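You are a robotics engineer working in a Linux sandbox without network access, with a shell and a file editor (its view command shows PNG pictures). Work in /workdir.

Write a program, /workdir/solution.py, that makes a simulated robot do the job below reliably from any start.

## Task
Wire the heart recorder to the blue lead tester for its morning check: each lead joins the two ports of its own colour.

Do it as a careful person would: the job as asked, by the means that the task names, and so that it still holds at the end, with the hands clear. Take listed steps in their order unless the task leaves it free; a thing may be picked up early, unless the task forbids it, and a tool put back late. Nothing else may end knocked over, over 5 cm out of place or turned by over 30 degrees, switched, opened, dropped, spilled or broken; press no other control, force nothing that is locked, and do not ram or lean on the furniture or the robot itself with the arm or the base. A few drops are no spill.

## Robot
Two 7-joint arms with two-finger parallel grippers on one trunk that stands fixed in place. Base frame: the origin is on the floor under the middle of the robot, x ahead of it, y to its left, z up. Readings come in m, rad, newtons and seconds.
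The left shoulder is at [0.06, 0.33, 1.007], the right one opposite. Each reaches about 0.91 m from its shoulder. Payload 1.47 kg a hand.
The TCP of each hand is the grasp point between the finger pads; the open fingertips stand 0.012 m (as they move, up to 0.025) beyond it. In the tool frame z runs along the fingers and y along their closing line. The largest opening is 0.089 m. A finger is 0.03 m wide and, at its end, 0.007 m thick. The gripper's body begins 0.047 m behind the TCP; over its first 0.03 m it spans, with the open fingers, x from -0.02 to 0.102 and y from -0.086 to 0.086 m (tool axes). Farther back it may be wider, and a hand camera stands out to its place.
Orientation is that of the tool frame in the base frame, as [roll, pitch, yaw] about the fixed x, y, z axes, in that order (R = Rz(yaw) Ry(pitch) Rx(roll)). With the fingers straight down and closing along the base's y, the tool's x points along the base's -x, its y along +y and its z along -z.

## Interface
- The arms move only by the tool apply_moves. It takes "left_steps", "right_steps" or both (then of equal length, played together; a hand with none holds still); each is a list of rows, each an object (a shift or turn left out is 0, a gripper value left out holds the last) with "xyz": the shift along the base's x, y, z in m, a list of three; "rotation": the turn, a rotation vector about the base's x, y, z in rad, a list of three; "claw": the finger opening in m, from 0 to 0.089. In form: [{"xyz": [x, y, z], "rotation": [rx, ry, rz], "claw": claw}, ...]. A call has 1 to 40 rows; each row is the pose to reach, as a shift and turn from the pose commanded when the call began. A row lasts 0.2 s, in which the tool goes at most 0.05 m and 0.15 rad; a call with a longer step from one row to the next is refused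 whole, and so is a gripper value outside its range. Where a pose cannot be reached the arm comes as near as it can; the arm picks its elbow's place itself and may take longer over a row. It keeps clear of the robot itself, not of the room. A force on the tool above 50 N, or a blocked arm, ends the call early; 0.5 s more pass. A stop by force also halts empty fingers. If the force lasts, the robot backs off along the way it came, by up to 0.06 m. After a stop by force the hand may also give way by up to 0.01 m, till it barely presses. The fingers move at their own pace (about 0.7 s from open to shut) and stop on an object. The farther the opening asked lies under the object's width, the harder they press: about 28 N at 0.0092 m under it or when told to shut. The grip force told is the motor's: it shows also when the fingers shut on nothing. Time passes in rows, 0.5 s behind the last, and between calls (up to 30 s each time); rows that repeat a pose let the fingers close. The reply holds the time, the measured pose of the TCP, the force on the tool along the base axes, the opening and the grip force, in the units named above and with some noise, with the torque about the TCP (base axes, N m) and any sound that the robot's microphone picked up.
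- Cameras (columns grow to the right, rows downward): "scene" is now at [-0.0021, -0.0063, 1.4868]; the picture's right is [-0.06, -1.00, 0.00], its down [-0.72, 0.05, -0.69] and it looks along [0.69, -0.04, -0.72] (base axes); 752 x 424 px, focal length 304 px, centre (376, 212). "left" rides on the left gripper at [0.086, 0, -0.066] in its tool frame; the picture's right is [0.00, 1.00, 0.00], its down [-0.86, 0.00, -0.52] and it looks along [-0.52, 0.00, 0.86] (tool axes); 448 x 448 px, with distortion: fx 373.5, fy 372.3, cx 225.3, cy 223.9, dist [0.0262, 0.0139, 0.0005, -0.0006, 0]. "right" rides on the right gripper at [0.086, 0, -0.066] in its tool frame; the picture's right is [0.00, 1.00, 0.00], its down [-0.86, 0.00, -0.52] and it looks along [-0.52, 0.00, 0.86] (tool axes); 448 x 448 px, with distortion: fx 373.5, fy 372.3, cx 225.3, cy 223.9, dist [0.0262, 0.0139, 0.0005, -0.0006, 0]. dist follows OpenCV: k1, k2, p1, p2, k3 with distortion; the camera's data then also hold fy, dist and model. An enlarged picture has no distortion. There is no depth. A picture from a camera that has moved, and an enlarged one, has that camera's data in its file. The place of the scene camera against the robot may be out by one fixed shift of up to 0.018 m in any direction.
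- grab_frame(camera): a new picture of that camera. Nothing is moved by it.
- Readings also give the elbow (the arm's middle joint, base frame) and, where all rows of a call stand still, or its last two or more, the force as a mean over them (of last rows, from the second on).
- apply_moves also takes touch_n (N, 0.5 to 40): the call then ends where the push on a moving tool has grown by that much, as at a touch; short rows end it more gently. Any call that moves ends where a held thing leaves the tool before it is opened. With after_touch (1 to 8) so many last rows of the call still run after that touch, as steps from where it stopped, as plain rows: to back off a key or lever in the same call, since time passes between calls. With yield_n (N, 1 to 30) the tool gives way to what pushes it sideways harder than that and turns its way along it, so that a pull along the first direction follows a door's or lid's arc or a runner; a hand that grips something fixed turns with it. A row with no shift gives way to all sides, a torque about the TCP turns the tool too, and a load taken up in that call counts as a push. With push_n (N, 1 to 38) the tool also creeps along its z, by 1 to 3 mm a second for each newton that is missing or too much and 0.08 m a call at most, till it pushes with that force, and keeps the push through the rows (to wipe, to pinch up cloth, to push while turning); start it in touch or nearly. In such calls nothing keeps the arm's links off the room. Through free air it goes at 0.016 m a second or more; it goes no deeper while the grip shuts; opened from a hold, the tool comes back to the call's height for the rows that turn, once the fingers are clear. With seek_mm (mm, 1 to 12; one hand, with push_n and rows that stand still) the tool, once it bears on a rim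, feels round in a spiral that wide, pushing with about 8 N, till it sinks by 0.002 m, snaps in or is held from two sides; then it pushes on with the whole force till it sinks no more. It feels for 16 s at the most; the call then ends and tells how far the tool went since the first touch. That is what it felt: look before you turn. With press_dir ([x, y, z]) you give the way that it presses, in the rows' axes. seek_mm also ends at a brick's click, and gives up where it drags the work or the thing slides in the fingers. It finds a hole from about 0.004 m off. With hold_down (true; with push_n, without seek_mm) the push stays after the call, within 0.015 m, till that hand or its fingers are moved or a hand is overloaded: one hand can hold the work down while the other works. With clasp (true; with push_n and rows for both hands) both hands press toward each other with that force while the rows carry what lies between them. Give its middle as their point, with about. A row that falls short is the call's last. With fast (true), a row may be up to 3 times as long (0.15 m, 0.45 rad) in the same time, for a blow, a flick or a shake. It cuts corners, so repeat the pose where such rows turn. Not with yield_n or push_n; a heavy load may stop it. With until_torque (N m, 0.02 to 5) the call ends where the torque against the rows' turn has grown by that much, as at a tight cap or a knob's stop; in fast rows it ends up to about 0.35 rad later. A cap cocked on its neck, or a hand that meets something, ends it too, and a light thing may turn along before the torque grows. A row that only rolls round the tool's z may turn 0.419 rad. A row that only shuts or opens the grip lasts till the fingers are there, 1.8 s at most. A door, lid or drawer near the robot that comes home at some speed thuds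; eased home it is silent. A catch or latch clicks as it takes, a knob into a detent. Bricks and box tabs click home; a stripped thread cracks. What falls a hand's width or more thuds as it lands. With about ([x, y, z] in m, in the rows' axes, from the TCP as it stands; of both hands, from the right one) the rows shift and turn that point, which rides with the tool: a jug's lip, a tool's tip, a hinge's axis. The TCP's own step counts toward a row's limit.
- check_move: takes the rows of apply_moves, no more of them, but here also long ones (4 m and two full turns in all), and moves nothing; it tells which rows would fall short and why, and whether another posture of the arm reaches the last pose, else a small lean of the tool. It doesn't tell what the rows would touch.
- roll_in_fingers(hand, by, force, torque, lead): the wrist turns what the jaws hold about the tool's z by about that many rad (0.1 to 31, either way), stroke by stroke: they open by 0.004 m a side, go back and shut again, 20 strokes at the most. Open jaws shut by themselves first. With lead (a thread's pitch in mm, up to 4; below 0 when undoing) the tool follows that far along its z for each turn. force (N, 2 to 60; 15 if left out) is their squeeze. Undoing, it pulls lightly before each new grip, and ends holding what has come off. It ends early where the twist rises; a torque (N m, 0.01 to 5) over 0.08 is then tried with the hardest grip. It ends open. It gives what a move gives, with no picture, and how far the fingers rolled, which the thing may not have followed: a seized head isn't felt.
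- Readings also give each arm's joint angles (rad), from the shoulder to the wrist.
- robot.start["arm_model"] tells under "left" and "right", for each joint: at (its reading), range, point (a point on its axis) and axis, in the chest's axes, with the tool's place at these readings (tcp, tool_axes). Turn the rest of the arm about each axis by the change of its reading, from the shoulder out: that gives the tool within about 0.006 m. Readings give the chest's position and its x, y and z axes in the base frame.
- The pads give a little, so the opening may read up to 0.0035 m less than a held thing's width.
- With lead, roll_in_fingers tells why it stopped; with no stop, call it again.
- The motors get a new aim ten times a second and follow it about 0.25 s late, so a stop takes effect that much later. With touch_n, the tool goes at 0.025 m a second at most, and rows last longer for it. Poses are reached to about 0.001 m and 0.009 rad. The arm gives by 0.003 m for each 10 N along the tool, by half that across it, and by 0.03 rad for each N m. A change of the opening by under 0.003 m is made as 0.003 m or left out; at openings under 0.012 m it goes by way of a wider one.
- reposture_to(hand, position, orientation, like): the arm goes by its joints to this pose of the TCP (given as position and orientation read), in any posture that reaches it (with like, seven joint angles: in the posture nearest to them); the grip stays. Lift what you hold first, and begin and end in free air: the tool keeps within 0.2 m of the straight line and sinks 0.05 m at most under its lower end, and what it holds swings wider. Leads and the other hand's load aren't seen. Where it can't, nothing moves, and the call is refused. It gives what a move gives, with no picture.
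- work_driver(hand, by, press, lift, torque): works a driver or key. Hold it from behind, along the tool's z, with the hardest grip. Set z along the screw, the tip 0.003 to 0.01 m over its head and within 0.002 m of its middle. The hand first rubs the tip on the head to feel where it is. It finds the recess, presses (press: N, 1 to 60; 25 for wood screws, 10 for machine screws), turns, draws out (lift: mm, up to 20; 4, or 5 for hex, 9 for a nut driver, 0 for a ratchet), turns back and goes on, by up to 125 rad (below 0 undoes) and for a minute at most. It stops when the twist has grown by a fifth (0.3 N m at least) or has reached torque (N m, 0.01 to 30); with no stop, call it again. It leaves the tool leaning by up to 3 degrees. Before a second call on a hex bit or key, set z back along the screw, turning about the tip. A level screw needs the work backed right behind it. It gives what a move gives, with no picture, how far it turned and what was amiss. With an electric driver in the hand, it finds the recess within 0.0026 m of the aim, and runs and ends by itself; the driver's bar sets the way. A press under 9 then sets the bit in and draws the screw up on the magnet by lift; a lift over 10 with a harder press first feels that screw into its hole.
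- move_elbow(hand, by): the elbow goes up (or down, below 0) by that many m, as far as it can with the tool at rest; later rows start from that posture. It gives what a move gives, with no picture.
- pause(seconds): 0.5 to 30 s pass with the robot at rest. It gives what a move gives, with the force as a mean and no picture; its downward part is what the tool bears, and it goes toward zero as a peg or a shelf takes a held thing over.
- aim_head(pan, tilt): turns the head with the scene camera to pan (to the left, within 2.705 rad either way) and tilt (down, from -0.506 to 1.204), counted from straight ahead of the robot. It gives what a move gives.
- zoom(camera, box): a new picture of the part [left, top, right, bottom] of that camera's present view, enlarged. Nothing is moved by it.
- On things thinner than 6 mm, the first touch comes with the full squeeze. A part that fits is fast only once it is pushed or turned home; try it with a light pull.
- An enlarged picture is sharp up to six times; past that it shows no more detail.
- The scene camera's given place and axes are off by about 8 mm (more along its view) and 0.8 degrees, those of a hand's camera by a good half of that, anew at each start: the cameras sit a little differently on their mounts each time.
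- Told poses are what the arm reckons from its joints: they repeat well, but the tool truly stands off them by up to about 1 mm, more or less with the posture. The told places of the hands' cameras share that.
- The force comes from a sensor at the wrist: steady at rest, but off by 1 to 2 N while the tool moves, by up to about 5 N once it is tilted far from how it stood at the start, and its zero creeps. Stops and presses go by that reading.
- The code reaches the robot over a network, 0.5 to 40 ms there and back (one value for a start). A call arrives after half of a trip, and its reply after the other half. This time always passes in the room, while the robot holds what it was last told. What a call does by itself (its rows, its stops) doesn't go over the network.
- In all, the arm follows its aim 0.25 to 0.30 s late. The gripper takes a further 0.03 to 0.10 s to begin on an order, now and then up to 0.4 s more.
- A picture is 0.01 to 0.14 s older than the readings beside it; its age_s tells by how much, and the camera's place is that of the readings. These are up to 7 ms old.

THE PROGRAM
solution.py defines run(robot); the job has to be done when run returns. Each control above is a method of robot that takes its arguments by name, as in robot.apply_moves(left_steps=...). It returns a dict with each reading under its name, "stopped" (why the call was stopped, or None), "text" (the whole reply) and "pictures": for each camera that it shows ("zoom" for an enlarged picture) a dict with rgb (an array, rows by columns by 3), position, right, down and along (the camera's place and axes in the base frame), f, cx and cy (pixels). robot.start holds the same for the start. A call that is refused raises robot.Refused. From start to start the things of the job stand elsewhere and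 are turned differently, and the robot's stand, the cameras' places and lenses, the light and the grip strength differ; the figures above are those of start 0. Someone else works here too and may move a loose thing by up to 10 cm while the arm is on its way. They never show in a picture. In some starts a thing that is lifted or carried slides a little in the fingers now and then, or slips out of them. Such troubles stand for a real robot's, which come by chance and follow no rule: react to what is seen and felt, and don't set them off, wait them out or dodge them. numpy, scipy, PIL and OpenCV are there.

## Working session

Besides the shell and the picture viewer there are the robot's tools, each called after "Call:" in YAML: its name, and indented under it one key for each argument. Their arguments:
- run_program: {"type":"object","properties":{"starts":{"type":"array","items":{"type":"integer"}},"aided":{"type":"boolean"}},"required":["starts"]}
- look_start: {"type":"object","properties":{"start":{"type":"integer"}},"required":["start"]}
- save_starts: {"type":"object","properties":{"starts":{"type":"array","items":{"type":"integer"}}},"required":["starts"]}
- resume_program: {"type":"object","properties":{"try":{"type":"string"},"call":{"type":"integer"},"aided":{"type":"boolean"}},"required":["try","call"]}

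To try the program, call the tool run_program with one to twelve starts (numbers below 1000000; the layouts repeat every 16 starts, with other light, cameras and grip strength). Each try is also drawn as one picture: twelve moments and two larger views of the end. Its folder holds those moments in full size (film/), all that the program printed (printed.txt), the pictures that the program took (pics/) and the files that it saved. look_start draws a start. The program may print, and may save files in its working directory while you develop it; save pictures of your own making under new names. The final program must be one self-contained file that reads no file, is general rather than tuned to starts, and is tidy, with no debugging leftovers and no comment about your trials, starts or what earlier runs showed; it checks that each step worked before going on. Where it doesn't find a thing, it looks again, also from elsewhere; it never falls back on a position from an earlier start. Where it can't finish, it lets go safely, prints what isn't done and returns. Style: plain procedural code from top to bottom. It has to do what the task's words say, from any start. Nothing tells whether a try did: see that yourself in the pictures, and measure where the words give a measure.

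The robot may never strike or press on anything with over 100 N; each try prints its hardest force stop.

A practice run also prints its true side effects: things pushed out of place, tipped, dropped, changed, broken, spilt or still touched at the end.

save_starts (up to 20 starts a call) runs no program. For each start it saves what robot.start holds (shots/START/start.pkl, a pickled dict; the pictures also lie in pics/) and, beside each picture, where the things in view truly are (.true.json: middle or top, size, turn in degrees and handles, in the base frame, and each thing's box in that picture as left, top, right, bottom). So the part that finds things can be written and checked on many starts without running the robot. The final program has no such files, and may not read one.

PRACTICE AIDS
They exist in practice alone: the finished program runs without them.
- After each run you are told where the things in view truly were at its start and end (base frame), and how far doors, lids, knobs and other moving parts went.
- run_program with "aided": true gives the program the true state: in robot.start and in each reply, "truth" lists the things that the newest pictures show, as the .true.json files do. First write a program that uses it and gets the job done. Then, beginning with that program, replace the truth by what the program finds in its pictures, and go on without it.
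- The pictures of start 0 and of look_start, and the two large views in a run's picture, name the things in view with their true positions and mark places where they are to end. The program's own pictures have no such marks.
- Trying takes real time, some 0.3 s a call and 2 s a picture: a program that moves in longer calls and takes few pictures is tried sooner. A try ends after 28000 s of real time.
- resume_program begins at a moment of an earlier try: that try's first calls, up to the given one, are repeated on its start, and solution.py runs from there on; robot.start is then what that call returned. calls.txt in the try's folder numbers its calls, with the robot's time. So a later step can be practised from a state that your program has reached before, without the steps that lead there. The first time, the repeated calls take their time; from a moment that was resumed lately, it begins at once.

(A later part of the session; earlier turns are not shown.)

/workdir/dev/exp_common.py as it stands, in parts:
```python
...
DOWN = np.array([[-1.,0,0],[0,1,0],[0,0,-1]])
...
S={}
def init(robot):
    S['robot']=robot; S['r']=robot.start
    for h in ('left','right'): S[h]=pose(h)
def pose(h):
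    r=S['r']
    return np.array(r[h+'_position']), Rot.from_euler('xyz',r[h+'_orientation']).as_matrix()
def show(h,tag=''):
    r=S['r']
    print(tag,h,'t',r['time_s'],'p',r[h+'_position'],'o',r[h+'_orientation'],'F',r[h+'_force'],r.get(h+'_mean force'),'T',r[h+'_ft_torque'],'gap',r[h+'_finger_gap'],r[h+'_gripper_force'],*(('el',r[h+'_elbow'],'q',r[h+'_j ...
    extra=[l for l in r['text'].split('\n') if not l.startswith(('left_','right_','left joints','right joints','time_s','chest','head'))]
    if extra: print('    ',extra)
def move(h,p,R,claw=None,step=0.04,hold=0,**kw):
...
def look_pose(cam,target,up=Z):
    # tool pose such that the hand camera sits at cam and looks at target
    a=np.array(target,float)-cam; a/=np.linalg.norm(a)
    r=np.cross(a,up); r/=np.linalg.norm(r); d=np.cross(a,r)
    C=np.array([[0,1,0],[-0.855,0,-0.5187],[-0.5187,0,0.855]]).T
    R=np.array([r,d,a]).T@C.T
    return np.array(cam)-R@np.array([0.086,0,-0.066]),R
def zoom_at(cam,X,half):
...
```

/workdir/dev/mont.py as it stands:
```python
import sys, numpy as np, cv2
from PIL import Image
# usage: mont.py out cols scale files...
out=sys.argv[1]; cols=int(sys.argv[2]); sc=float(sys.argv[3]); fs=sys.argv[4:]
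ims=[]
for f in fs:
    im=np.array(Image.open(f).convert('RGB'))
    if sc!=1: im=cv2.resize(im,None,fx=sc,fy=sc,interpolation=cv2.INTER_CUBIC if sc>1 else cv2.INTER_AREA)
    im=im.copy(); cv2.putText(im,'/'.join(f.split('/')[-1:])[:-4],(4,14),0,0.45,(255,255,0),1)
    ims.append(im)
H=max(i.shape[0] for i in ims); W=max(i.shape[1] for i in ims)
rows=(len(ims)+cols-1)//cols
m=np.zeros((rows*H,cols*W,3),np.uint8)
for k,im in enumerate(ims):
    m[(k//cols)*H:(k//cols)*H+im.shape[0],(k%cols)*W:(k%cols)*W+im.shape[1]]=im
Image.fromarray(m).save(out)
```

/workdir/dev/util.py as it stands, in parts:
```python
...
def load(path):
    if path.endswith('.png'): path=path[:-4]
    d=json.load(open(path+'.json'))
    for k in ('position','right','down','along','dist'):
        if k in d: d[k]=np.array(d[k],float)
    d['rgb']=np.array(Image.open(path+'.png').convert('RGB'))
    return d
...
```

Call:
run_program:
  starts: [0,8,5,2]
  aided: true

```text
start 0: the program ran to its end; ended at 61 s after 49 calls; force stops 0; side effects: none; picture: runs/009_start0/film.png
truly, at the start (base frame, m): green lead middle [0.546, -0.152, 0.742]; green plug middle [0.564, 0.042, 0.746], turned -119.0 degrees; green plug middle [0.529, -0.347, 0.746], turned 0.0 degrees; white lead middle [0.585, -0.051, 0.743]; white plug middle [0.576, 0.14, 0.746], turned -2.0 degrees; white plug middle [0.581, -0.242, 0.746], turned -10.0 degrees; red lead middle [0.638, -0.152, 0.743]; red plug middle [0.624, 0.041, 0.746], turned -4.0 degrees; red plug middle [0.654, -0.345, 0.746], turned 76.0 degrees; black lead middle [0.642, -0.077, 0.743]; black plug middle [0.637, 0.119, 0.746], turned 14.0 degrees; black plug middle [0.654, -0.272, 0.746], turned -23.0 degrees;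 round tape measure middle [0.6, 0.23, 0.749], turned -90.0 degrees
truly, at the end (base frame, m): green lead middle [0.546, -0.152, 0.742]; green plug middle [0.564, 0.042, 0.746], turned -119.0 degrees; green plug middle [0.529, -0.347, 0.746], turned 0.0 degrees; white lead middle [0.585, -0.051, 0.743]; white plug middle [0.576, 0.14, 0.746], turned -2.0 degrees; white plug middle [0.581, -0.242, 0.746], turned -10.0 degrees; red lead middle [0.638, -0.152, 0.743]; red plug middle [0.624, 0.041, 0.746], turned -4.0 degrees; red plug middle [0.654, -0.345, 0.746], turned 76.0 degrees; black lead middle [0.642, -0.077, 0.743]; black plug middle [0.637, 0.119, 0.746], turned 14.0 degrees; black plug middle [0.654, -0.272, 0.746], turned -23.0 degrees; heart recorder middle [0.826, 0.036, 0.783], turned -91.0 degrees; thick memo pad middle [0.695, 0.223, 0.748], turned -87.0 degrees; round tape measure middle [0.6, 0.23, 0.749], turned -90.0 degrees; lead tester middle [0.77, -0.193, 0.783], turned -97.0 degrees
["stopped in row 5 (right hand): the force on the tool changed by as much as was asked; the commanded pose now lies on the row's line, as far along as the tool got"]
PUSH lead tester 0.0 0.0:-4.6,-0.4,1.4 -0.0:-8.9,-1.1,3.0 -0.0:-13.4,-1.7,4.6 0.1:-17.6,-2.4,6.2 3.0:-15.7,-1.3,5.4 3.4:-19.7,-1.9,7.8 5.4:-18.1,-1.3,6.8 7.3:-19.1,-1.0,8.2
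rel [-0.0399  0.0028 -0.    ] right t 33.2 p [0.6413, -0.1855, 0.7894] o [3.14, -0.791, -0.068] F [0.3, 0.2, 0.2] None T [-0.01, 0.05, -0.03] gap 0.0 21.6 stop None
move [0.6529 0.0884 0.79  ] right t 35.2 p [0.6533, 0.0884, 0.7893] o [3.138, -0.777, 0.03] F [0.2, 0.5, -0.4] None T [-0.05, -0.03, -0.05] gap 0.0 21.9 stop None
rel [0.03  0.001 0.   ] right t 36.6 p [0.6653, 0.089, 0.79] o [-3.141, -0.779, 0.03] F [-0.9, -0.3, 0.5] None T [-0.03, -0.01, -0.04] gap 0.0 21.7 stop stopped in row 5 (right hand): the force on the tool changed by as much as was asked; the commanded pose now lies on the row's line, as far along as the tool got
     ["stopped in row 5 (right hand): the force on the tool changed by as much as was asked; the commanded pose now lies on the row's line, as far along as the tool got"]
PUSH heart recorder 0.063 0.1:-4.4,-1.7,1.4 0.1:-8.5,-3.7,2.7 0.1:-12.7,-5.6,4.0 1.4:-13.6,-4.6,4.1 1.5:-17.3,-6.4,5.1 2.6:-17.4,-5.0,4.8 4.8:-17.5,-3.8,4.9 6.3:-16.7,-2.1,4.8
rel [-0.04   -0.0014 -0.    ] right t 47.0 p [0.641, 0.0879, 0.7897] o [-3.141, -0.778, 0.03] F [-0.1, 0.4, -0.1] None T [-0.04, -0.02, -0.06] gap 0.0 22.0 stop None
move [0.6551 0.0254 0.79  ] right t 48.0 p [0.6558, 0.0254, 0.7906] o [-3.142, -0.787, 0.04] F [0.1, 0.4, -0.4] None T [-0.05, -0.02, -0.06] gap 0.0 22.2 stop None
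rel [0.03  0.001 0.   ] right t 49.5 p [0.6711, 0.026, 0.7904] o [3.14, -0.787, 0.04] F [-0.1, 0.3, -0.3] None T [-0.04, 0.0, -0.03] gap 0.0 22.1 stop stopped in row 5 (right hand): the force on the tool changed by as much as was asked; the commanded pose now lies on the row's line, as far along as the tool got
     ["stopped in row 5 (right hand): the force on the tool changed by as much as was asked; the commanded pose now lies on the row's line, as far along as the tool got"]
PUSH heart recorder 0.0 0.0:-4.5,-1.4,1.1 0.0:-9.7,-4.2,2.9 0.0:-14.1,-6.0,4.3 0.0:-18.3,-7.6,5.6 1.0:-19.6,-7.3,6.2 2.7:-19.8,-6.4,6.2 2.7:-22.4,-7.5,6.9 4.7:-22.0,-6.5,7.7 7.1:-21.4,-5.3,7.1
rel [-0.04   -0.0014 -0.    ] right t 61.0 p [0.6488, 0.0248, 0.7902] o [3.14, -0.789, 0.04] F [0.0, 0.3, -0.1] None T [-0.03, -0.03, -0.04] gap 0.0 21.5 stop None

start 8: the program crashed; ended at 12 s after 11 calls; force stops 0; side effects: none; picture: runs/009_start8/film.png
truly, at the start (base frame, m): green lead middle [0.57, -0.369, 0.742]; green plug middle [0.559, -0.174, 0.746], turned 28.0 degrees; green plug middle [0.598, -0.566, 0.746], turned 4.0 degrees; white lead middle [0.615, -0.254, 0.742]; white plug middle [0.624, -0.06, 0.746], turned 5.0 degrees; white plug middle [0.608, -0.449, 0.746], turned 2.0 degrees; red lead middle [0.639, -0.24, 0.743]; red plug middle [0.589, -0.05, 0.746], turned -167.0 degrees; red plug middle [0.667, -0.433, 0.746], turned 9.0 degrees; black lead middle [0.704, -0.347, 0.742]; black plug middle [0.709, -0.152, 0.746], turned 4.0 degrees; black plug middle [0.7, -0.543, 0.746], turned 5.0 degrees; round tape measure middle [0.65, 0.03, 0.749], turned -90.0 degrees; rounds card middle [0.695, 0.128, 0.797], turned 180.0 degrees; small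 ward tablet middle [0.695, 0.205, 0.802], turned 180.0 degrees; thick memo pad middle [0.745, 0.023, 0.748], turned -87.0 degrees
truly, at the end (base frame, m): green lead middle [0.57, -0.369, 0.742]; green plug middle [0.559, -0.174, 0.746], turned 28.0 degrees; green plug middle [0.598, -0.566, 0.746], turned 4.0 degrees; white lead middle [0.615, -0.254, 0.742]; white plug middle [0.624, -0.06, 0.746], turned 5.0 degrees; white plug middle [0.608, -0.449, 0.746], turned 2.0 degrees; red lead middle [0.639, -0.24, 0.743]; red plug middle [0.589, -0.05, 0.746], turned -167.0 degrees; red plug middle [0.667, -0.433, 0.746], turned 9.0 degrees; black lead middle [0.704, -0.347, 0.742]; black plug middle [0.709, -0.152, 0.746], turned 4.0 degrees; black plug middle [0.7, -0.543, 0.746], turned 5.0 degrees; lead tester middle [0.812, -0.426, 0.782], turned -93.0 degrees; orange clipboard pen flap middle [0.638, 0.41, 0.793], turned to 90.0 degrees (shut 0.0, open 91.0)
truly, parts that move: orange clipboard pen flap turns from 0 (shut) to 91 (open) degrees: 90 at the start, 90 to 90 on the way, 90 at the end
move [0.35 0.35 1.1 ] left t 2.6 p [0.3493, 0.3506, 1.0993] o [-3.14, 0.002, -3.142] F [0.0, -0.8, -0.2] None T [0.11, 0.01, 0.0] gap 0.0889 0.0 stop None
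move [ 0.53 -0.35  1.  ] right t 5.1 p [0.5066, -0.3819, 1.0106] o [3.142, 0.002, 2.129] F [0.0, -0.1, 0.1] None T [0.02, 0.0, -0.01] gap 0.0 21.4 stop None
     ['right hand out of reach, approached as far as the arm can: row 9 (row 9: joint 7 at its end (1 is at the shoulder); short by 0.012 m and 0.175 rad)']
move [ 0.65 -0.28  1.  ] right t 5.8 p [0.5063, -0.3827, 1.0108] o [3.142, 0.002, 2.129] F [0.2, -0.1, -0.1] None T [0.02, 0.03, 0.0] gap 0.0 21.3 stop None
     ['right hand out of reach, approached as far as the arm can: row 1 (row 1: joint 7 at its end (1 is at the shoulder); short by 0.012 m and 0.14 rad)']
move [ 0.7054 -0.3573  0.79  ] right t 6.7 p [0.5063, -0.3825, 1.0108] o [3.142, 0.002, 2.129] F [0.1, 0.2, 0.0] None T [-0.02, 0.02, 0.0] gap 0.0 21.0 stop None
     ['right hand out of reach, approached as far as the arm can: row 1 (row 1: joint 7 at its end (1 is at the shoulder); short by 0.018 m and 0.14 rad)']
rel [ 0.03   -0.0016  0.    ] right t 7.4 p [0.5069, -0.3817, 1.0099] o [-3.136, -0.005, 2.129] F [0.1, 0.0, 0.2] None T [-0.01, 0.02, 0.0] gap 0.0 20.7 stop None
     ['right hand out of reach, approached as far as the arm can: row 1 (row 1: joint 7 at its end (1 is at the shoulder); short by 0.004 m and 0.0 rad)']
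Traceback (most recent call last):
  File "solution.py", line 84, in run
    x,f=step(0.002*a); log.append('%.1f:%.1f,%.1f,%.1f'%((x-p0)@a*1000,*f))
        ~~~~^^^^^^^^^
  File "solution.py", line 64, in step
    r=S['r']; return np.array(r['right_position']), np.round(r['right_mean force'],1)
                                                             ~^^^^^^^^^^^^^^^^^^^^
KeyError: 'right_mean force'

start 5: the program ran to its end; ended at 62 s after 50 calls; force stops 0; side effects: none; picture: runs/009_start5/film.png
truly, at the start (base frame, m): green lead middle [0.546, -0.093, 0.742]; green plug middle [0.553, 0.102, 0.746], turned 4.0 degrees; green plug middle [0.54, -0.289, 0.746], turned 4.0 degrees; white lead middle [0.578, -0.059, 0.742]; white plug middle [0.583, 0.136, 0.746], turned 4.0 degrees; white plug middle [0.573, -0.255, 0.746], turned 4.0 degrees; red lead middle [0.651, -0.21, 0.742]; red plug middle [0.614, -0.015, 0.746], turned 21.0 degrees; red plug middle [0.729, -0.389, 0.746], turned 22.0 degrees; black lead middle [0.637, -0.079, 0.743]; black plug middle [0.623, 0.117, 0.746], turned 7.0 degrees; black plug middle [0.636, -0.275, 0.746], turned 4.0 degrees; round tape measure middle [0.6, 0.23, 0.749], turned -90.0 degrees; rounds card middle [0.645, 0.329, 0.797], turned -180.0 degrees; lead tester middle [0.761, -0.214, 0.782], turned -96.0 degrees
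truly, at the end (base frame, m): green lead middle [0.546, -0.093, 0.742]; green plug middle [0.553, 0.102, 0.746], turned 4.0 degrees; green plug middle [0.54, -0.289, 0.746], turned 4.0 degrees; white lead middle [0.578, -0.059, 0.742]; white plug middle [0.583, 0.136, 0.746], turned 4.0 degrees; white plug middle [0.573, -0.255, 0.746], turned 4.0 degrees; red lead middle [0.651, -0.21, 0.742]; red plug middle [0.614, -0.015, 0.746], turned 21.0 degrees; black lead middle [0.637, -0.079, 0.743]; black plug middle [0.623, 0.117, 0.746], turned 7.0 degrees; black plug middle [0.636, -0.275, 0.746], turned 4.0 degrees; heart recorder middle [0.835, 0.022, 0.783], turned -96.0 degrees; thick memo pad middle [0.695, 0.223, 0.748], turned -87.0 degrees; round tape measure middle [0.6, 0.23, 0.749], turned -90.0 degrees; lead tester middle [0.772, -0.212, 0.783], turned -99.0 degrees; chart marker middle [0.791, 0.295, 0.758], turned -90.0 degrees
 changed by as much as was asked; the commanded pose now lies on the row's line, as far along as the tool got"]
PUSH lead tester 0.0 -0.0:-5.6,-0.6,2.2 -0.0:-9.9,-0.9,3.7 0.1:-14.0,-1.2,5.1 0.1:-18.2,-1.4,6.6 2.2:-18.4,-1.4,6.9 4.2:-19.1,-1.0,8.3 6.6:-17.5,-0.2,7.2
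rel [-0.0398  0.0042 -0.    ] right t 30.7 p [0.6407, -0.2022, 0.7892] o [3.139, -0.784, -0.103] F [-0.5, 0.5, -0.1] None T [-0.04, -0.04, -0.07] gap 0.0 23.1 stop None
move [0.6635 0.0883 0.79  ] right t 32.9 p [0.6645, 0.0885, 0.7902] o [3.136, -0.787, -0.05] F [0.0, 0.5, 0.0] None T [-0.03, 0.01, -0.06] gap 0.0 22.6 stop None
rel [ 0.03   -0.0016  0.    ] right t 34.3 p [0.676, 0.0881, 0.7912] o [3.14, -0.79, -0.053] F [-1.2, 0.4, 1.0] None T [-0.06, -0.01, -0.09] gap 0.0 22.8 stop stopped in row 4 (right hand): the force on the tool changed by as much as was asked; the commanded pose now lies on the row's line, as far along as the tool got
     ["stopped in row 4 (right hand): the force on the tool changed by as much as was asked; the commanded pose now lies on the row's line, as far along as the tool got"]
PUSH heart recorder 0.063 0.0:-5.7,-2.1,2.2 0.1:-9.5,-3.6,3.4 0.1:-13.5,-5.0,4.5 0.9:-13.6,-3.8,4.7 1.9:-14.2,-2.6,4.8 1.9:-17.7,-4.1,5.8 3.9:-15.8,-1.0,4.6 5.3:-17.4,-1.3,5.1 5.3:-19.7,-1.8,6.2 8.7:-17.0,0.6,5.6
rel [-0.0399  0.0021 -0.    ] right t 46.9 p [0.656, 0.0895, 0.79] o [3.14, -0.789, -0.051] F [-0.2, 0.6, 0.2] None T [-0.04, 0.01, -0.08] gap 0.0 22.3 stop None
move [0.6602 0.0254 0.79  ] right t 47.8 p [0.66, 0.0253, 0.7907] o [-3.14, -0.786, -0.054] F [-0.6, 0.9, 0.3] None T [-0.09, -0.01, -0.1] gap 0.0 22.6 stop None
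rel [ 0.03   -0.0016  0.    ] right t 49.4 p [0.6781, 0.0243, 0.7907] o [3.141, -0.786, -0.056] F [-1.0, 0.6, 0.3] None T [-0.09, -0.01, -0.11] gap 0.0 22.6 stop stopped in row 5 (right hand): the force on the tool changed by as much as was asked; the commanded pose now lies on the row's line, as far along as the tool got
     ["stopped in row 5 (right hand): the force on the tool changed by as much as was asked; the commanded pose now lies on the row's line, as far along as the tool got"]
PUSH heart recorder 0.0 0.0:-5.4,-1.1,2.7 0.1:-10.6,-3.4,4.5 0.1:-14.6,-4.6,5.8 0.1:-18.3,-5.6,6.9 0.1:-23.6,-7.9,8.8 1.8:-21.6,-5.6,8.0 1.9:-24.4,-6.5,8.8 5.4:-20.2,-3.2,6.8 5.5:-23.8,-4.5,7.7 8.5:-20.6,-2.1,7.1
rel [-0.0399  0.0021 -0.    ] right t 62.0 p [0.6583, 0.0256, 0.7897] o [3.141, -0.786, -0.054] F [-0.2, 0.7, 0.3] None T [-0.06, 0.03, -0.08] gap 0.0 23.3 stop None

start 2: the program crashed; ended at 42 s after 39 calls; force stops 0; side effects: none; picture: runs/009_start2/film.png
truly, at the start (base frame, m): green lead middle [0.669, -0.386, 0.742]; green plug middle [0.669, -0.19, 0.746], turned 6.0 degrees; green plug middle [0.669, -0.582, 0.746], turned 6.0 degrees; white lead middle [0.56, -0.229, 0.742]; white plug middle [0.542, -0.034, 0.746], turned 11.0 degrees; white plug middle [0.578, -0.424, 0.746], turned 11.0 degrees; red lead middle [0.633, -0.307, 0.743]; red plug middle [0.63, -0.111, 0.746], turned 4.0 degrees; red plug middle [0.632, -0.503, 0.746], turned 5.0 degrees; black lead middle [0.622, -0.192, 0.742]; black plug middle [0.595, 0.002, 0.746], turned 14.0 degrees; black plug middle [0.649, -0.386, 0.746], turned 15.0 degrees; round tape measure middle [0.6, 0.08, 0.749], turned -90.0 degrees; rounds card middle [0.645, 0.179,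 0.797], turned -180.0 degrees; thick memo pad middle [0.695, 0.073, 0.748], turned -87.0 degrees; small ward tablet middle [0.645, 0.255, 0.802], turned -180.0 degrees
truly, at the end (base frame, m): green lead middle [0.669, -0.386, 0.742]; green plug middle [0.669, -0.19, 0.746], turned 6.0 degrees; green plug middle [0.669, -0.582, 0.746], turned 6.0 degrees; white lead middle [0.56, -0.229, 0.742]; white plug middle [0.542, -0.034, 0.746], turned 11.0 degrees; white plug middle [0.578, -0.424, 0.746], turned 11.0 degrees; red lead middle [0.633, -0.307, 0.743]; red plug middle [0.63, -0.111, 0.746], turned 4.0 degrees; red plug middle [0.632, -0.503, 0.746], turned 5.0 degrees; black lead middle [0.622, -0.192, 0.742]; black plug middle [0.595, 0.002, 0.746], turned 14.0 degrees; black plug middle [0.649, -0.386, 0.746], turned 15.0 degrees; orange clipboard pen flap middle [0.587, 0.46, 0.793], turned to 90.0 degrees (shut 0.0, open 91.0); small ward tablet middle [0.645, 0.255, 0.802], turned -180.0 degrees
truly, parts that move: orange clipboard pen flap turns from 0 (shut) to 91 (open) degrees: 90 at the start, 90 to 90 on the way, 90 at the end
 6.3 p [0.4494, -0.3156, 1.0303] o [3.14, -0.002, 2.06] F [0.0, -0.1, 0.1] None T [0.03, 0.0, 0.0] gap 0.0 22.7 stop None
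     ['right hand out of reach, approached as far as the arm can: row 1 (row 1: joint 7 at its end (1 is at the shoulder); short by 0.02 m and 0.14 rad)']
rel [ 0.0295 -0.0052  0.    ] right t 7.0 p [0.4504, -0.3157, 1.0302] o [3.14, -0.002, 2.06] F [0.2, -0.3, -0.1] None T [0.04, 0.03, 0.0] gap 0.0 23.1 stop None
     ["right hand out of reach, approached as far as the arm can: row 1 (row 1: the arm would meet the robot's body; short by 0.004 m and 0.0 rad)"]
PUSH lead tester 0.063 0.0:0.1,-0.2,-0.0 -0.0:0.1,-0.2,-0.0 -0.0:0.2,-0.2,-0.0 -0.0:0.2,-0.2,-0.0 -0.0:0.2,-0.2,-0.0 -0.0:0.2,-0.3,-0.0 -0.0:0.2,-0.3,-0.0 -0.0:0.2,-0.2,-0.0 -0.0:0.2,-0.2,-0.0 -0.0:0.2,-0.2,-0.0 -0.0:0.2,-0.2,-0.0 -0.0:0.2,-0.2,-0.0 -0.0:0.2,-0.2,-0.1 -0.0:0.2,-0.3,-0.0
rel [-0.0394  0.0069 -0.    ] right t 23.7 p [0.4107, -0.3089, 1.0302] o [3.138, 0.0, 2.06] F [0.2, -0.1, -0.2] None T [0.02, 0.01, 0.01] gap 0.0 22.6 stop None
move [ 0.6817 -0.3549  0.79  ] right t 24.4 p [0.4195, -0.3097, 1.022] o [3.112, -0.012, 1.993] F [0.2, -0.4, 0.0] None T [0.06, 0.01, 0.0] gap 0.0 22.5 stop None
     ["right hand out of reach, approached as far as the arm can: row 1 (row 1: the arm would meet the robot's body; short by 0.009 m and 0.052 rad)"]
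rel [ 0.0295 -0.0052  0.    ] right t 25.3 p [0.4226, -0.3106, 1.0221] o [3.112, -0.012, 1.995] F [0.1, -0.3, 0.2] None T [0.05, -0.01, 0.0] gap 0.0 22.2 stop None
     ["right hand out of reach, approached as far as the arm can: row 2 (row 2: the arm would meet the robot's body; short by 0.007 m and 0.0 rad)"]
PUSH lead tester 0.0 0.0:0.0,-0.3,0.2 0.0:0.0,-0.3,0.2 0.0:0.0,-0.3,0.2 0.0:0.0,-0.3,0.2 0.0:0.0,-0.4,0.2 0.0:0.0,-0.3,0.2 0.0:0.0,-0.3,0.2 0.0:0.1,-0.3,0.2 0.0:0.0,-0.3,0.2 0.0:0.0,-0.3,0.2 0.0:0.0,-0.3,0.2 0.0:0.0,-0.3,0.2 0.0:-0.0,-0.3,0.2 0.0:-0.0,-0.3,0.2
rel [-0.0394  0.0069 -0.    ] right t 42.0 p [0.3833, -0.3032, 1.0221] o [3.112, -0.012, 1.995] F [0.3, -0.1, 0.1] None T [0.03, 0.04, 0.01] gap 0.0 22.7 stop None
Traceback (most recent call last):
  File "solution.py", line 76, in run
    t=[t for t in T if t['name']==name][0]
      ~~~~~~~~~~~~~~~~~~~~~~~~~~~~~~~~~^^^
IndexError: list index out of range
```

```bash
cd /workdir; for d in runs/009* runs/01[0-2]*; do echo $d; grep PUSH $d/printed.txt; done
```

```text
runs/009_start0
PUSH lead tester 0.063 0.1:-3.3,0.4,1.0 0.1:-8.0,-0.6,2.7 0.2:-12.2,-1.6,4.3 1.9:-12.3,-0.9,4.7 3.8:-11.7,0.4,4.1 5.3:-11.6,1.0,3.7 6.9:-11.8,1.5,4.6
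PUSH lead tester 0.0 0.0:-4.6,-0.4,1.4 -0.0:-8.9,-1.1,3.0 -0.0:-13.4,-1.7,4.6 0.1:-17.6,-2.4,6.2 3.0:-15.7,-1.3,5.4 3.4:-19.7,-1.9,7.8 5.4:-18.1,-1.3,6.8 7.3:-19.1,-1.0,8.2
PUSH heart recorder 0.063 0.1:-4.4,-1.7,1.4 0.1:-8.5,-3.7,2.7 0.1:-12.7,-5.6,4.0 1.4:-13.6,-4.6,4.1 1.5:-17.3,-6.4,5.1 2.6:-17.4,-5.0,4.8 4.8:-17.5,-3.8,4.9 6.3:-16.7,-2.1,4.8
PUSH heart recorder 0.0 0.0:-4.5,-1.4,1.1 0.0:-9.7,-4.2,2.9 0.0:-14.1,-6.0,4.3 0.0:-18.3,-7.6,5.6 1.0:-19.6,-7.3,6.2 2.7:-19.8,-6.4,6.2 2.7:-22.4,-7.5,6.9 4.7:-22.0,-6.5,7.7 7.1:-21.4,-5.3,7.1
runs/009_start2
PUSH lead tester 0.063 0.0:0.1,-0.2,-0.0 -0.0:0.1,-0.2,-0.0 -0.0:0.2,-0.2,-0.0 -0.0:0.2,-0.2,-0.0 -0.0:0.2,-0.2,-0.0 -0.0:0.2,-0.3,-0.0 -0.0:0.2,-0.3,-0.0 -0.0:0.2,-0.2,-0.0 -0.0:0.2,-0.2,-0.0 -0.0:0.2,-0.2,-0.0 -0.0:0.2,-0.2,-0.0 -0.0:0.2,-0.2,-0.0 -0.0:0.2,-0.2,-0.1 -0.0:0.2,-0.3,-0.0
PUSH lead tester 0.0 0.0:0.0,-0.3,0.2 0.0:0.0,-0.3,0.2 0.0:0.0,-0.3,0.2 0.0:0.0,-0.3,0.2 0.0:0.0,-0.4,0.2 0.0:0.0,-0.3,0.2 0.0:0.0,-0.3,0.2 0.0:0.1,-0.3,0.2 0.0:0.0,-0.3,0.2 0.0:0.0,-0.3,0.2 0.0:0.0,-0.3,0.2 0.0:0.0,-0.3,0.2 0.0:-0.0,-0.3,0.2 0.0:-0.0,-0.3,0.2
runs/009_start5
PUSH lead tester 0.063 -0.0:-5.4,-0.2,3.2 -0.0:-10.7,-1.8,5.2 -0.0:-14.8,-2.4,6.6 2.1:-12.8,-0.0,6.0 4.0:-12.6,0.9,5.4 6.6:-12.7,1.6,6.4
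PUSH lead tester 0.0 -0.0:-5.6,-0.6,2.2 -0.0:-9.9,-0.9,3.7 0.1:-14.0,-1.2,5.1 0.1:-18.2,-1.4,6.6 2.2:-18.4,-1.4,6.9 4.2:-19.1,-1.0,8.3 6.6:-17.5,-0.2,7.2
PUSH heart recorder 0.063 0.0:-5.7,-2.1,2.2 0.1:-9.5,-3.6,3.4 0.1:-13.5,-5.0,4.5 0.9:-13.6,-3.8,4.7 1.9:-14.2,-2.6,4.8 1.9:-17.7,-4.1,5.8 3.9:-15.8,-1.0,4.6 5.3:-17.4,-1.3,5.1 5.3:-19.7,-1.8,6.2 8.7:-17.0,0.6,5.6
PUSH heart recorder 0.0 0.0:-5.4,-1.1,2.7 0.1:-10.6,-3.4,4.5 0.1:-14.6,-4.6,5.8 0.1:-18.3,-5.6,6.9 0.1:-23.6,-7.9,8.8 1.8:-21.6,-5.6,8.0 1.9:-24.4,-6.5,8.8 5.4:-20.2,-3.2,6.8 5.5:-23.8,-4.5,7.7 8.5:-20.6,-2.1,7.1
runs/009_start8
runs/01[0-2]*grep: runs/01[0-2]*/printed.txt: No such file or directory
```

```bash
cd /workdir/dev; cat > kin.py <<'E'
import pickle, numpy as np
from scipy.spatial.transform import Rotation as Rot
def fk(m,q,chest=np.array([0,0,1.007])):
    R=np.eye(3); t=np.zeros(3); pts=[]; axs=[]
    for p,a,d in zip(m['point'],m['axis'],np.array(q)-m['at']):
        p=np.array(p);a=np.array(a)/np.linalg.norm(a)
        pts.append(R@p+t+chest); axs.append(R@a)
        Q=Rot.from_rotvec(a*d).as_matrix()
        t=t+R@(p-Q@p); R=R@Q
    return R@np.array(m['tcp'])+t+chest, R@np.array(m['tool_axes']).T, np.array(pts), np.array(axs)
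def ik(m,p,R,q0,qn=None,it=200):
    q=np.array(q0,float); lo,hi=np.array(m['range']).T
    for i in range(it):
        P,RR,pts,axs=fk(m,q)
        e=np.r_[p-P,0.3*Rot.from_matrix(R@RR.T).as_rotvec()]
        J=np.vstack([np.cross(axs,P-pts).T,0.3*axs.T])
        Ji=J.T@np.linalg.inv(J@J.T+1e-4*np.eye(6))
        dq=Ji@e
        if qn is not None and i<it-20: dq+=0.1*(np.eye(7)-Ji@J)@(np.array(qn)-q)
        q=np.clip(q+dq*min(1,0.3/np.abs(dq).max()),lo,hi)
    return q,np.linalg.norm(e)
def rx(a): return Rot.from_euler('x',a,degrees=True).as_matrix()
def rz(a): return Rot.from_euler('z',a,degrees=True).as_matrix()
def lean(yaw,th,roll=0):
    t=np.radians(th)
    z=np.array([np.sin(t),0,-np.cos(t)]); x=np.array([np.cos(t),0,np.sin(t)])
    return rz(yaw)@rx(roll)@np.array([x,np.cross(z,x),z]).T
if __name__=='__main__':
    np.set_printoptions(precision=2,suppress=True,linewidth=200)
    for s in range(16):
        st=pickle.load(open(f'/workdir/shots/{s}/start.pkl','rb'))
        print(s,'R',np.array(st['right_joint angles']),np.array(st['right_elbow']),np.array(st['right_position']),'L',np.array(st['left_joint angles']),np.array(st['left_elbow']))
    m=pickle.load(open(f'/workdir/shots/0/start.pkl','rb'))['arm_model']['right']
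    print(fk(m,[1.08, 1.018, -0.6, 1.33, 0.195, 0.503, 0.66])[0].round(4))
    for p,yaw in [((0.55,-0.1,0.95),0),((0.576,0.12,0.77),90),((0.66,0.11,0.77),90),((0.53,0.18,0.77),90),((0.53,-0.33,0.77),-90),((0.7,-0.56,0.77),-90),((0.6,-0.55,0.77),-90),((0.56,-0.15,0.77),-90),((0.56,-0.15,0.77),90),((0.56,-0.4,0.77),90),((0.56,0.0,0.77),-90),((0.58,-0.15,0.77),170),((0.58,-0.15,0.77),-140),((0.68,0.11,0.806),0),((0.72,-0.5,0.806),0),((0.65,-0.25,0.806),0)]:
        q,e=ik(m,np.array(p),lean(yaw,40),[0.3,0.3,0,1.8,0,0.8,np.radians(20-yaw)],[0.3,0.3,0,1.8,0,0.8,np.radians(20-yaw)])
        P,R,pts,_=fk(m,q)
        print(p,yaw,q,round(e,4),'elbow',pts[3],'wrist',pts[5])
E
python3 kin.py
```

```text
0 R [ 0.44 -0.52  0.02  2.13  0.01  1.53 -2.68] [-0.03 -0.37  1.29] [ 0.35 -0.18  1.1 ] L [ 0.95 -0.39 -0.29  1.98 -0.11  1.54 -2.47] [0.03 0.39 1.3 ]
1 R [-1.21 -0.41  0.93  2.11  0.34  1.3   2.73] [ 0.07 -0.23  1.29] [ 0.47 -0.38  1.02] L [ 0.44  0.06  0.19  1.84 -0.01  1.25 -2.51] [0.12 0.29 1.3 ]
2 R [-1.   -0.7   0.62  2.13  0.39  1.61  2.66] [ 0.   -0.18  1.26] [ 0.38 -0.35  1.1 ] L [ 0.43  0.07  0.21  1.81 -0.02  1.25 -2.49] [0.12 0.29 1.29]
3 R [-0.99 -0.86  0.77  2.19  0.56  1.64  2.75] [-0.02 -0.14  1.23] [ 0.38 -0.26  1.07] L [ 0.48 -0.08  0.05  1.9   0.01  1.32 -2.61] [0.09 0.31 1.3 ]
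4 R [-0.85 -0.56  0.73  2.21  0.37  1.38  2.88] [ 0.01 -0.21  1.28] [ 0.42 -0.3   1.04] L [ 0.7  -0.23 -0.23  1.99 -0.05  1.37 -2.66] [0.06 0.35 1.3 ]
5 R [ 0.5  -0.41 -0.16  2.18 -0.07  1.36 -2.78] [ 0.   -0.37  1.3 ] [ 0.41 -0.22  1.05] L [ 1.   -0.41 -0.34  2.09 -0.13  1.43 -2.44] [0.04 0.4  1.3 ]
6 R [ 0.5  -0.39 -0.15  2.15 -0.06  1.38 -2.77] [ 0.01 -0.37  1.3 ] [ 0.41 -0.22  1.06] L [ 0.39  0.03  0.11  1.87 -0.    1.25 -2.63] [0.11 0.3  1.3 ]
7 R [-1.13 -0.7   0.76  2.08  0.46  1.61  2.66] [ 0.02 -0.17  1.25] [ 0.41 -0.33  1.09] L [ 0.58 -0.15  0.12  1.96  0.02  1.33 -2.44] [0.06 0.32 1.3 ]
8 R [-1.36 -0.37  0.94  2.06  0.3   1.32  2.61] [ 0.09 -0.25  1.29] [ 0.46 -0.44  1.03] L [ 0.43  0.16  0.28  1.65 -0.04  1.34 -2.42] [0.14 0.28 1.29]
9 R [-1.07 -0.47  0.72  2.06  0.31  1.45  2.7 ] [ 0.04 -0.23  1.29] [ 0.44 -0.39  1.07] L [ 0.55  0.17  0.17  1.56 -0.03  1.42 -2.42] [0.14 0.27 1.29]
10 R [ 1.36 -0.71 -0.71  2.   -0.45  1.7  -2.42] [ 0.06 -0.49  1.25] [ 0.39 -0.25  1.12] L [ 0.09  0.13  0.42  1.77 -0.05  1.26 -2.62] [0.14 0.3  1.29]
11 R [-1.37 -0.36  0.96  2.03  0.3   1.34  2.63] [ 0.09 -0.25  1.29] [ 0.47 -0.44  1.04] L [ 0.47  0.09  0.18  1.86 -0.02  1.19 -2.49] [0.12 0.29 1.29]
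12 R [ 0.53 -0.47 -0.02  2.13 -0.01  1.48 -2.62] [-0.01 -0.37  1.29] [ 0.36 -0.16  1.09] L [ 0.69 -0.23 -0.03  1.96 -0.01  1.41 -2.48] [0.05 0.34 1.3 ]
13 R [ 0.36 -0.5  -0.1   2.22 -0.05  1.41 -2.87] [-0.03 -0.37  1.29] [ 0.39 -0.26  1.07] L [ 1.22 -0.25 -0.77  1.99 -0.18  1.34 -2.64] [0.08 0.38 1.3 ]
14 R [ 0.61 -0.34 -0.23  2.17 -0.08  1.31 -2.72] [ 0.03 -0.37  1.3 ] [ 0.42 -0.2   1.04] L [ 0.46 -0.09  0.07  1.9   0.01  1.32 -2.62] [0.08 0.32 1.3 ]
15 R [ 0.74 -0.31 -0.32  2.21 -0.1   1.24 -2.68] [ 0.04 -0.37  1.3 ] [ 0.42 -0.19  1.01] L [ 1.3  -0.51 -0.56  2.08 -0.26  1.51 -2.33] [0.06 0.44 1.28]
[0.68 0.09 0.81]
(0.55, -0.1, 0.95) 0 [ 0.36 -0.01  0.09  2.32 -1.    0.34  1.34] 0.0 elbow [ 0.1  -0.31  1.3 ] wrist [ 0.38 -0.17  1.13]
(0.576, 0.12, 0.77) 90 [ 0.13  0.92  0.61  1.64  0.42  0.37 -1.49] 0.0 elbow [ 0.31 -0.27  1.15] wrist [ 0.5  -0.04  0.96]
(0.66, 0.11, 0.77) 90 [ 0.22  1.09  0.47  1.22  0.39  0.62 -1.48] 0.0 elbow [ 0.33 -0.25  1.1 ] wrist [ 0.58 -0.05  0.95]
(0.53, 0.18, 0.77) 90 [ 0.24  0.93  0.62  1.66  0.36  0.27 -1.36] 0.0 elbow [ 0.31 -0.24  1.15] wrist [0.46 0.01 0.95]
(0.53, -0.33, 0.77) -90 [ 0.54  0.51 -0.29  2.09 -0.7   0.9   2.37] 0.0 elbow [ 0.23 -0.25  1.24] wrist [ 0.48 -0.21  0.99]
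(0.7, -0.56, 0.77) -90 [ 0.13  0.98 -0.44  1.38 -0.47  0.81  1.79] 0.0 elbow [ 0.33 -0.32  1.13] wrist [ 0.63 -0.41  0.97]
(0.6, -0.55, 0.77) -90 [ 0.26  0.71 -0.53  1.89 -0.65  0.61  1.97] 0.0 elbow [ 0.28 -0.3   1.2 ] wrist [ 0.53 -0.41  0.98]
(0.56, -0.15, 0.77) -90 [ 0.74  0.77 -0.22  1.6  -0.46  1.22  2.38] 0.0 elbow [ 0.25 -0.17  1.18] wrist [ 0.51 -0.03  0.99]
(0.56, -0.15, 0.77) 90 [-0.19  0.55  0.36  2.05  0.88  0.69 -2.19] 0.0 elbow [ 0.26 -0.35  1.23] wrist [ 0.5  -0.27  0.99]
(0.56, -0.4, 0.77) 90 [-0.51  0.62  0.14  1.86  0.65  1.07 -2.39] 0.0 elbow [ 0.25 -0.43  1.21] wrist [ 0.51 -0.52  0.99]
(0.56, 0.0, 0.77) -90 [ 0.87  1.18 -0.22  0.85 -0.29  1.61  2.37] 0.0 elbow [ 0.25 -0.11  1.07] wrist [0.51 0.12 0.99]
(0.58, -0.15, 0.77) 170 [ 0.16  1.16  0.13  0.85  0.15  1.78 -2.73] 0.0 elbow [ 0.34 -0.28  1.08] wrist [ 0.68 -0.2   1.  ]
(0.58, -0.15, 0.77) -140 [ 0.45  1.23 -0.09  0.71 -0.11  1.87  2.84] 0.0 elbow [ 0.33 -0.21  1.06] wrist [ 0.64 -0.07  1.01]
(0.68, 0.11, 0.806) 0 [ 1.04  0.99 -0.51  1.38 -0.24  0.35  1.06] 0.0 elbow [ 0.22 -0.11  1.13] wrist [0.49 0.04 0.97]
(0.72, -0.5, 0.806) 0 [-0.68  0.74  0.39  1.9  -0.34 -0.1  -0.12] 0.0 elbow [ 0.25 -0.46  1.19] wrist [ 0.5  -0.49  0.95]
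(0.65, -0.25, 0.806) 0 [ 0.45  0.52 -0.29  2.28  0.06 -0.32  0.19] 0.0 elbow [ 0.24 -0.26  1.24] wrist [ 0.43 -0.26  0.95]
```

```bash
cd /workdir; cat >> dev/exp_common.py <<'E'
def repost(h,p,R,like=None):
    kw={} if like is None else {'like':like}
    S['r']=S['robot'].reposture_to(hand=h,position=[float(v) for v in p],orientation=[float(v) for v in Rot.from_matrix(R).as_euler('xyz')],**kw)
    show(h,'repost')
    return S['r']
E
cat > dev/e8.py <<'E'
def run(robot):
    init(robot); S['q']=1
    repost('right',[0.5,-0.2,1.0],lean(0,0),like=[0.3,0,0,1.8,0,1.2,0.3])
    p,R=look_pose(np.array([0.5,0.2,1.1]),[0.5,-0.2,1.1])
    repost('left',p,R)
    for yaw in (0,90):
        for claw in (0.012,0.03):
            move('right',[0.5,-0.2,1.0],lean(yaw,0),claw=claw,hold=4)
            zoom_at('left',[0.5,-0.2,1.08],125)
    robot.grab_frame(camera='left')
    move('left',[0.4,0.35,1.1],pose('left')[1])
    for p,yaw in [((0.55,-0.1,0.95),0),((0.576,0.12,0.8),90),((0.6,0.09,0.82),0),((0.53,-0.33,0.8),-90),((0.6,-0.25,0.82),0),((0.6,0.1,0.8),90),((0.6,-0.03,0.82),0),((0.56,-0.15,0.8),-90),((0.6,-0.12,0.82),0),((0.56,-0.15,0.8),90),((0.6,-0.12,0.82),0),((0.58,-0.15,0.8),-140),((0.6,-0.12,0.82),0)]:
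        move('right',p,lean(yaw,40))
    S['r']=robot.move_elbow(hand='right',by=0.2); show('right','elbow')
E
cat dev/exp_common.py dev/e8.py > solution.py
```

```text
(no output)
```

Call:
run_program:
  starts: [3]
  aided: true

```text
start 3: the program crashed; ended at 4 s after 2 calls; force stops 0; side effects: none; picture: runs/010_start3/film.png
truly, at the start (base frame, m): green lead middle [0.551, -0.2, 0.742]; green plug middle [0.544, -0.004, 0.746], turned 8.0 degrees; green plug middle [0.557, -0.396, 0.746], turned 8.0 degrees; white lead middle [0.582, -0.093, 0.742]; white plug middle [0.578, 0.103, 0.746], turned 7.0 degrees; white plug middle [0.585, -0.289, 0.746], turned 7.0 degrees; red lead middle [0.628, -0.075, 0.742]; red plug middle [0.626, 0.121, 0.746], turned 6.0 degrees; red plug middle [0.63, -0.271, 0.746], turned 7.0 degrees; black lead middle [0.658, -0.078, 0.742]; black plug middle [0.658, 0.118, 0.746], turned 5.0 degrees; black plug middle [0.658, -0.274, 0.746], turned 6.0 degrees; round tape measure middle [0.6, 0.23, 0.749], turned -90.0 degrees; rounds card middle [0.645, 0.328, 0.797], turned 180.0 degrees; thick memo pad middle [0.695, 0.223, 0.748], turned -87.0 degrees; small ward tablet middle [0.645, 0.405, 0.802], turned 180.0 degrees
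truly, at the end (base frame, m): green lead middle [0.551, -0.2, 0.742]; green plug middle [0.544, -0.004, 0.746], turned 8.0 degrees; green plug middle [0.557, -0.396, 0.746], turned 8.0 degrees; white lead middle [0.582, -0.093, 0.742]; white plug middle [0.578, 0.103, 0.746], turned 7.0 degrees; white plug middle [0.585, -0.289, 0.746], turned 7.0 degrees; red lead middle [0.628, -0.075, 0.742]; red plug middle [0.626, 0.121, 0.746], turned 6.0 degrees; red plug middle [0.63, -0.271, 0.746], turned 7.0 degrees; black lead middle [0.658, -0.078, 0.742]; black plug middle [0.658, 0.118, 0.746], turned 5.0 degrees; black plug middle [0.658, -0.274, 0.746], turned 6.0 degrees; lead tester middle [0.778, -0.205, 0.782], turned -92.0 degrees; round tape measure middle [0.6, 0.23, 0.749], turned -90.0 degrees; rounds card middle [0.645, 0.328, 0.797], turned 180.0 degrees; thick memo pad middle [0.695, 0.223, 0.748], turned -87.0 degrees
repost right t 3.5 p [0.5, -0.1998, 0.9998] o [3.142, 0.0, 0.005] F [0.0, -0.1, 0.1] None T [0.02, -0.01, -0.01] gap 0.0887 0.0 el [0.0939, -0.3179, 1.3018] q [0.188, -0.056, 0.098, 2.009, 0.005, 1.189, 0.279] stop None
Traceback (most recent call last):
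  File "solution.py", line 71, in run
    repost('left',p,R)
    ~~~~~~^^^^^^^^^^^^
  File "solution.py", line 64, in repost
    S['r']=S['robot'].reposture_to(hand=h,position=[float(v) for v in p],orientation=[float(v) for v in Rot.from_matrix(R).as_euler('xyz')],**kw)
           ~~~~~~~~~~~~~~~~~~~~~~~^^^^^^^^^^^^^^^^^^^^^^^^^^^^^^^^^^^^^^^^^^^^^^^^^^^^^^^^^^^^^^^^^^^^^^^^^^^^^^^^^^^^^^^^^^^^^^^^^^^^^^^^^^^^^^^
Refused: it found no way there; nothing moved
```

```bash
cd /workdir; d=$(ls -d runs/* | tail -1); sed -e 's/ F \[.* el / el /' $d/printed.txt;  P=$d/pics; python3 dev/mont.py dev/a.png 3 1 $(ls $P/*.png | grep -v 000_ | grep -v scene)
```

```text
repost right t 3.5 p [0.5, -0.1998, 0.9998] o [3.142, 0.0, 0.005] el [0.0939, -0.3179, 1.3018] q [0.188, -0.056, 0.098, 2.009, 0.005, 1.189, 0.279] stop None
Traceback (most recent call last):
  File "solution.py", line 71, in run
    repost('left',p,R)
    ~~~~~~^^^^^^^^^^^^
  File "solution.py", line 64, in repost
    S['r']=S['robot'].reposture_to(hand=h,position=[float(v) for v in p],orientation=[float(v) for v in Rot.from_matrix(R).as_euler('xyz')],**kw)
           ~~~~~~~~~~~~~~~~~~~~~~~^^^^^^^^^^^^^^^^^^^^^^^^^^^^^^^^^^^^^^^^^^^^^^^^^^^^^^^^^^^^^^^^^^^^^^^^^^^^^^^^^^^^^^^^^^^^^^^^^^^^^^^^^^^^^^^
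Refused: it found no way there; nothing movedTraceback (most recent call last):
  File "/workdir/dev/mont.py", line 11, in <module>
    H=max(i.shape[0] for i in ims); W=max(i.shape[1] for i in ims)
ValueError: max() iterable argument is empty
```

View /workdir/dev/a.png

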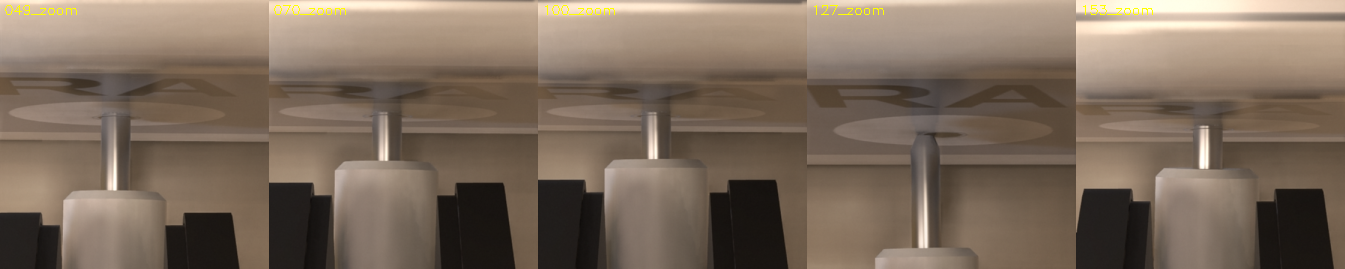

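```bash
cd /workdir; cat > dev/e8.py <<'E'
def run(robot):
    init(robot); S['q']=1
    repost('right',[0.6,-0.2,0.95],lean(0,0),like=[0.3,0,0,1.8,0,1.2,0.3])
    p,R=look_pose(np.array([0.35,0.05,1.03]),[0.6,-0.2,1.03],up=-Z)
    repost('left',p,R)
    for yaw in (-45,45):
        for claw in (0.012,0.03):
            move('right',[0.6,-0.2,0.95],lean(yaw,0),claw=claw,hold=4)
            zoom_at('left',[0.6,-0.2,1.03],125)
    robot.grab_frame(camera='left')
    repost('left',[0.35,0.35,1.1],DOWN)
    for p,yaw in [((0.55,-0.1,0.95),0),((0.576,0.12,0.8),90),((0.6,0.09,0.82),0),((0.53,-0.33,0.8),-90),((0.6,-0.25,0.82),0),((0.6,0.1,0.8),90),((0.6,-0.03,0.82),0),((0.56,-0.15,0.8),-90),((0.6,-0.12,0.82),0),((0.56,-0.15,0.8),90),((0.6,-0.12,0.82),0),((0.58,-0.15,0.8),-140),((0.6,-0.12,0.82),0)]:
        move('right',p,lean(yaw,40))
    S['r']=robot.move_elbow(hand='right',by=0.2); show('right','elbow')
E
cat dev/exp_common.py dev/e8.py > solution.py
```

```text
(no output)
```

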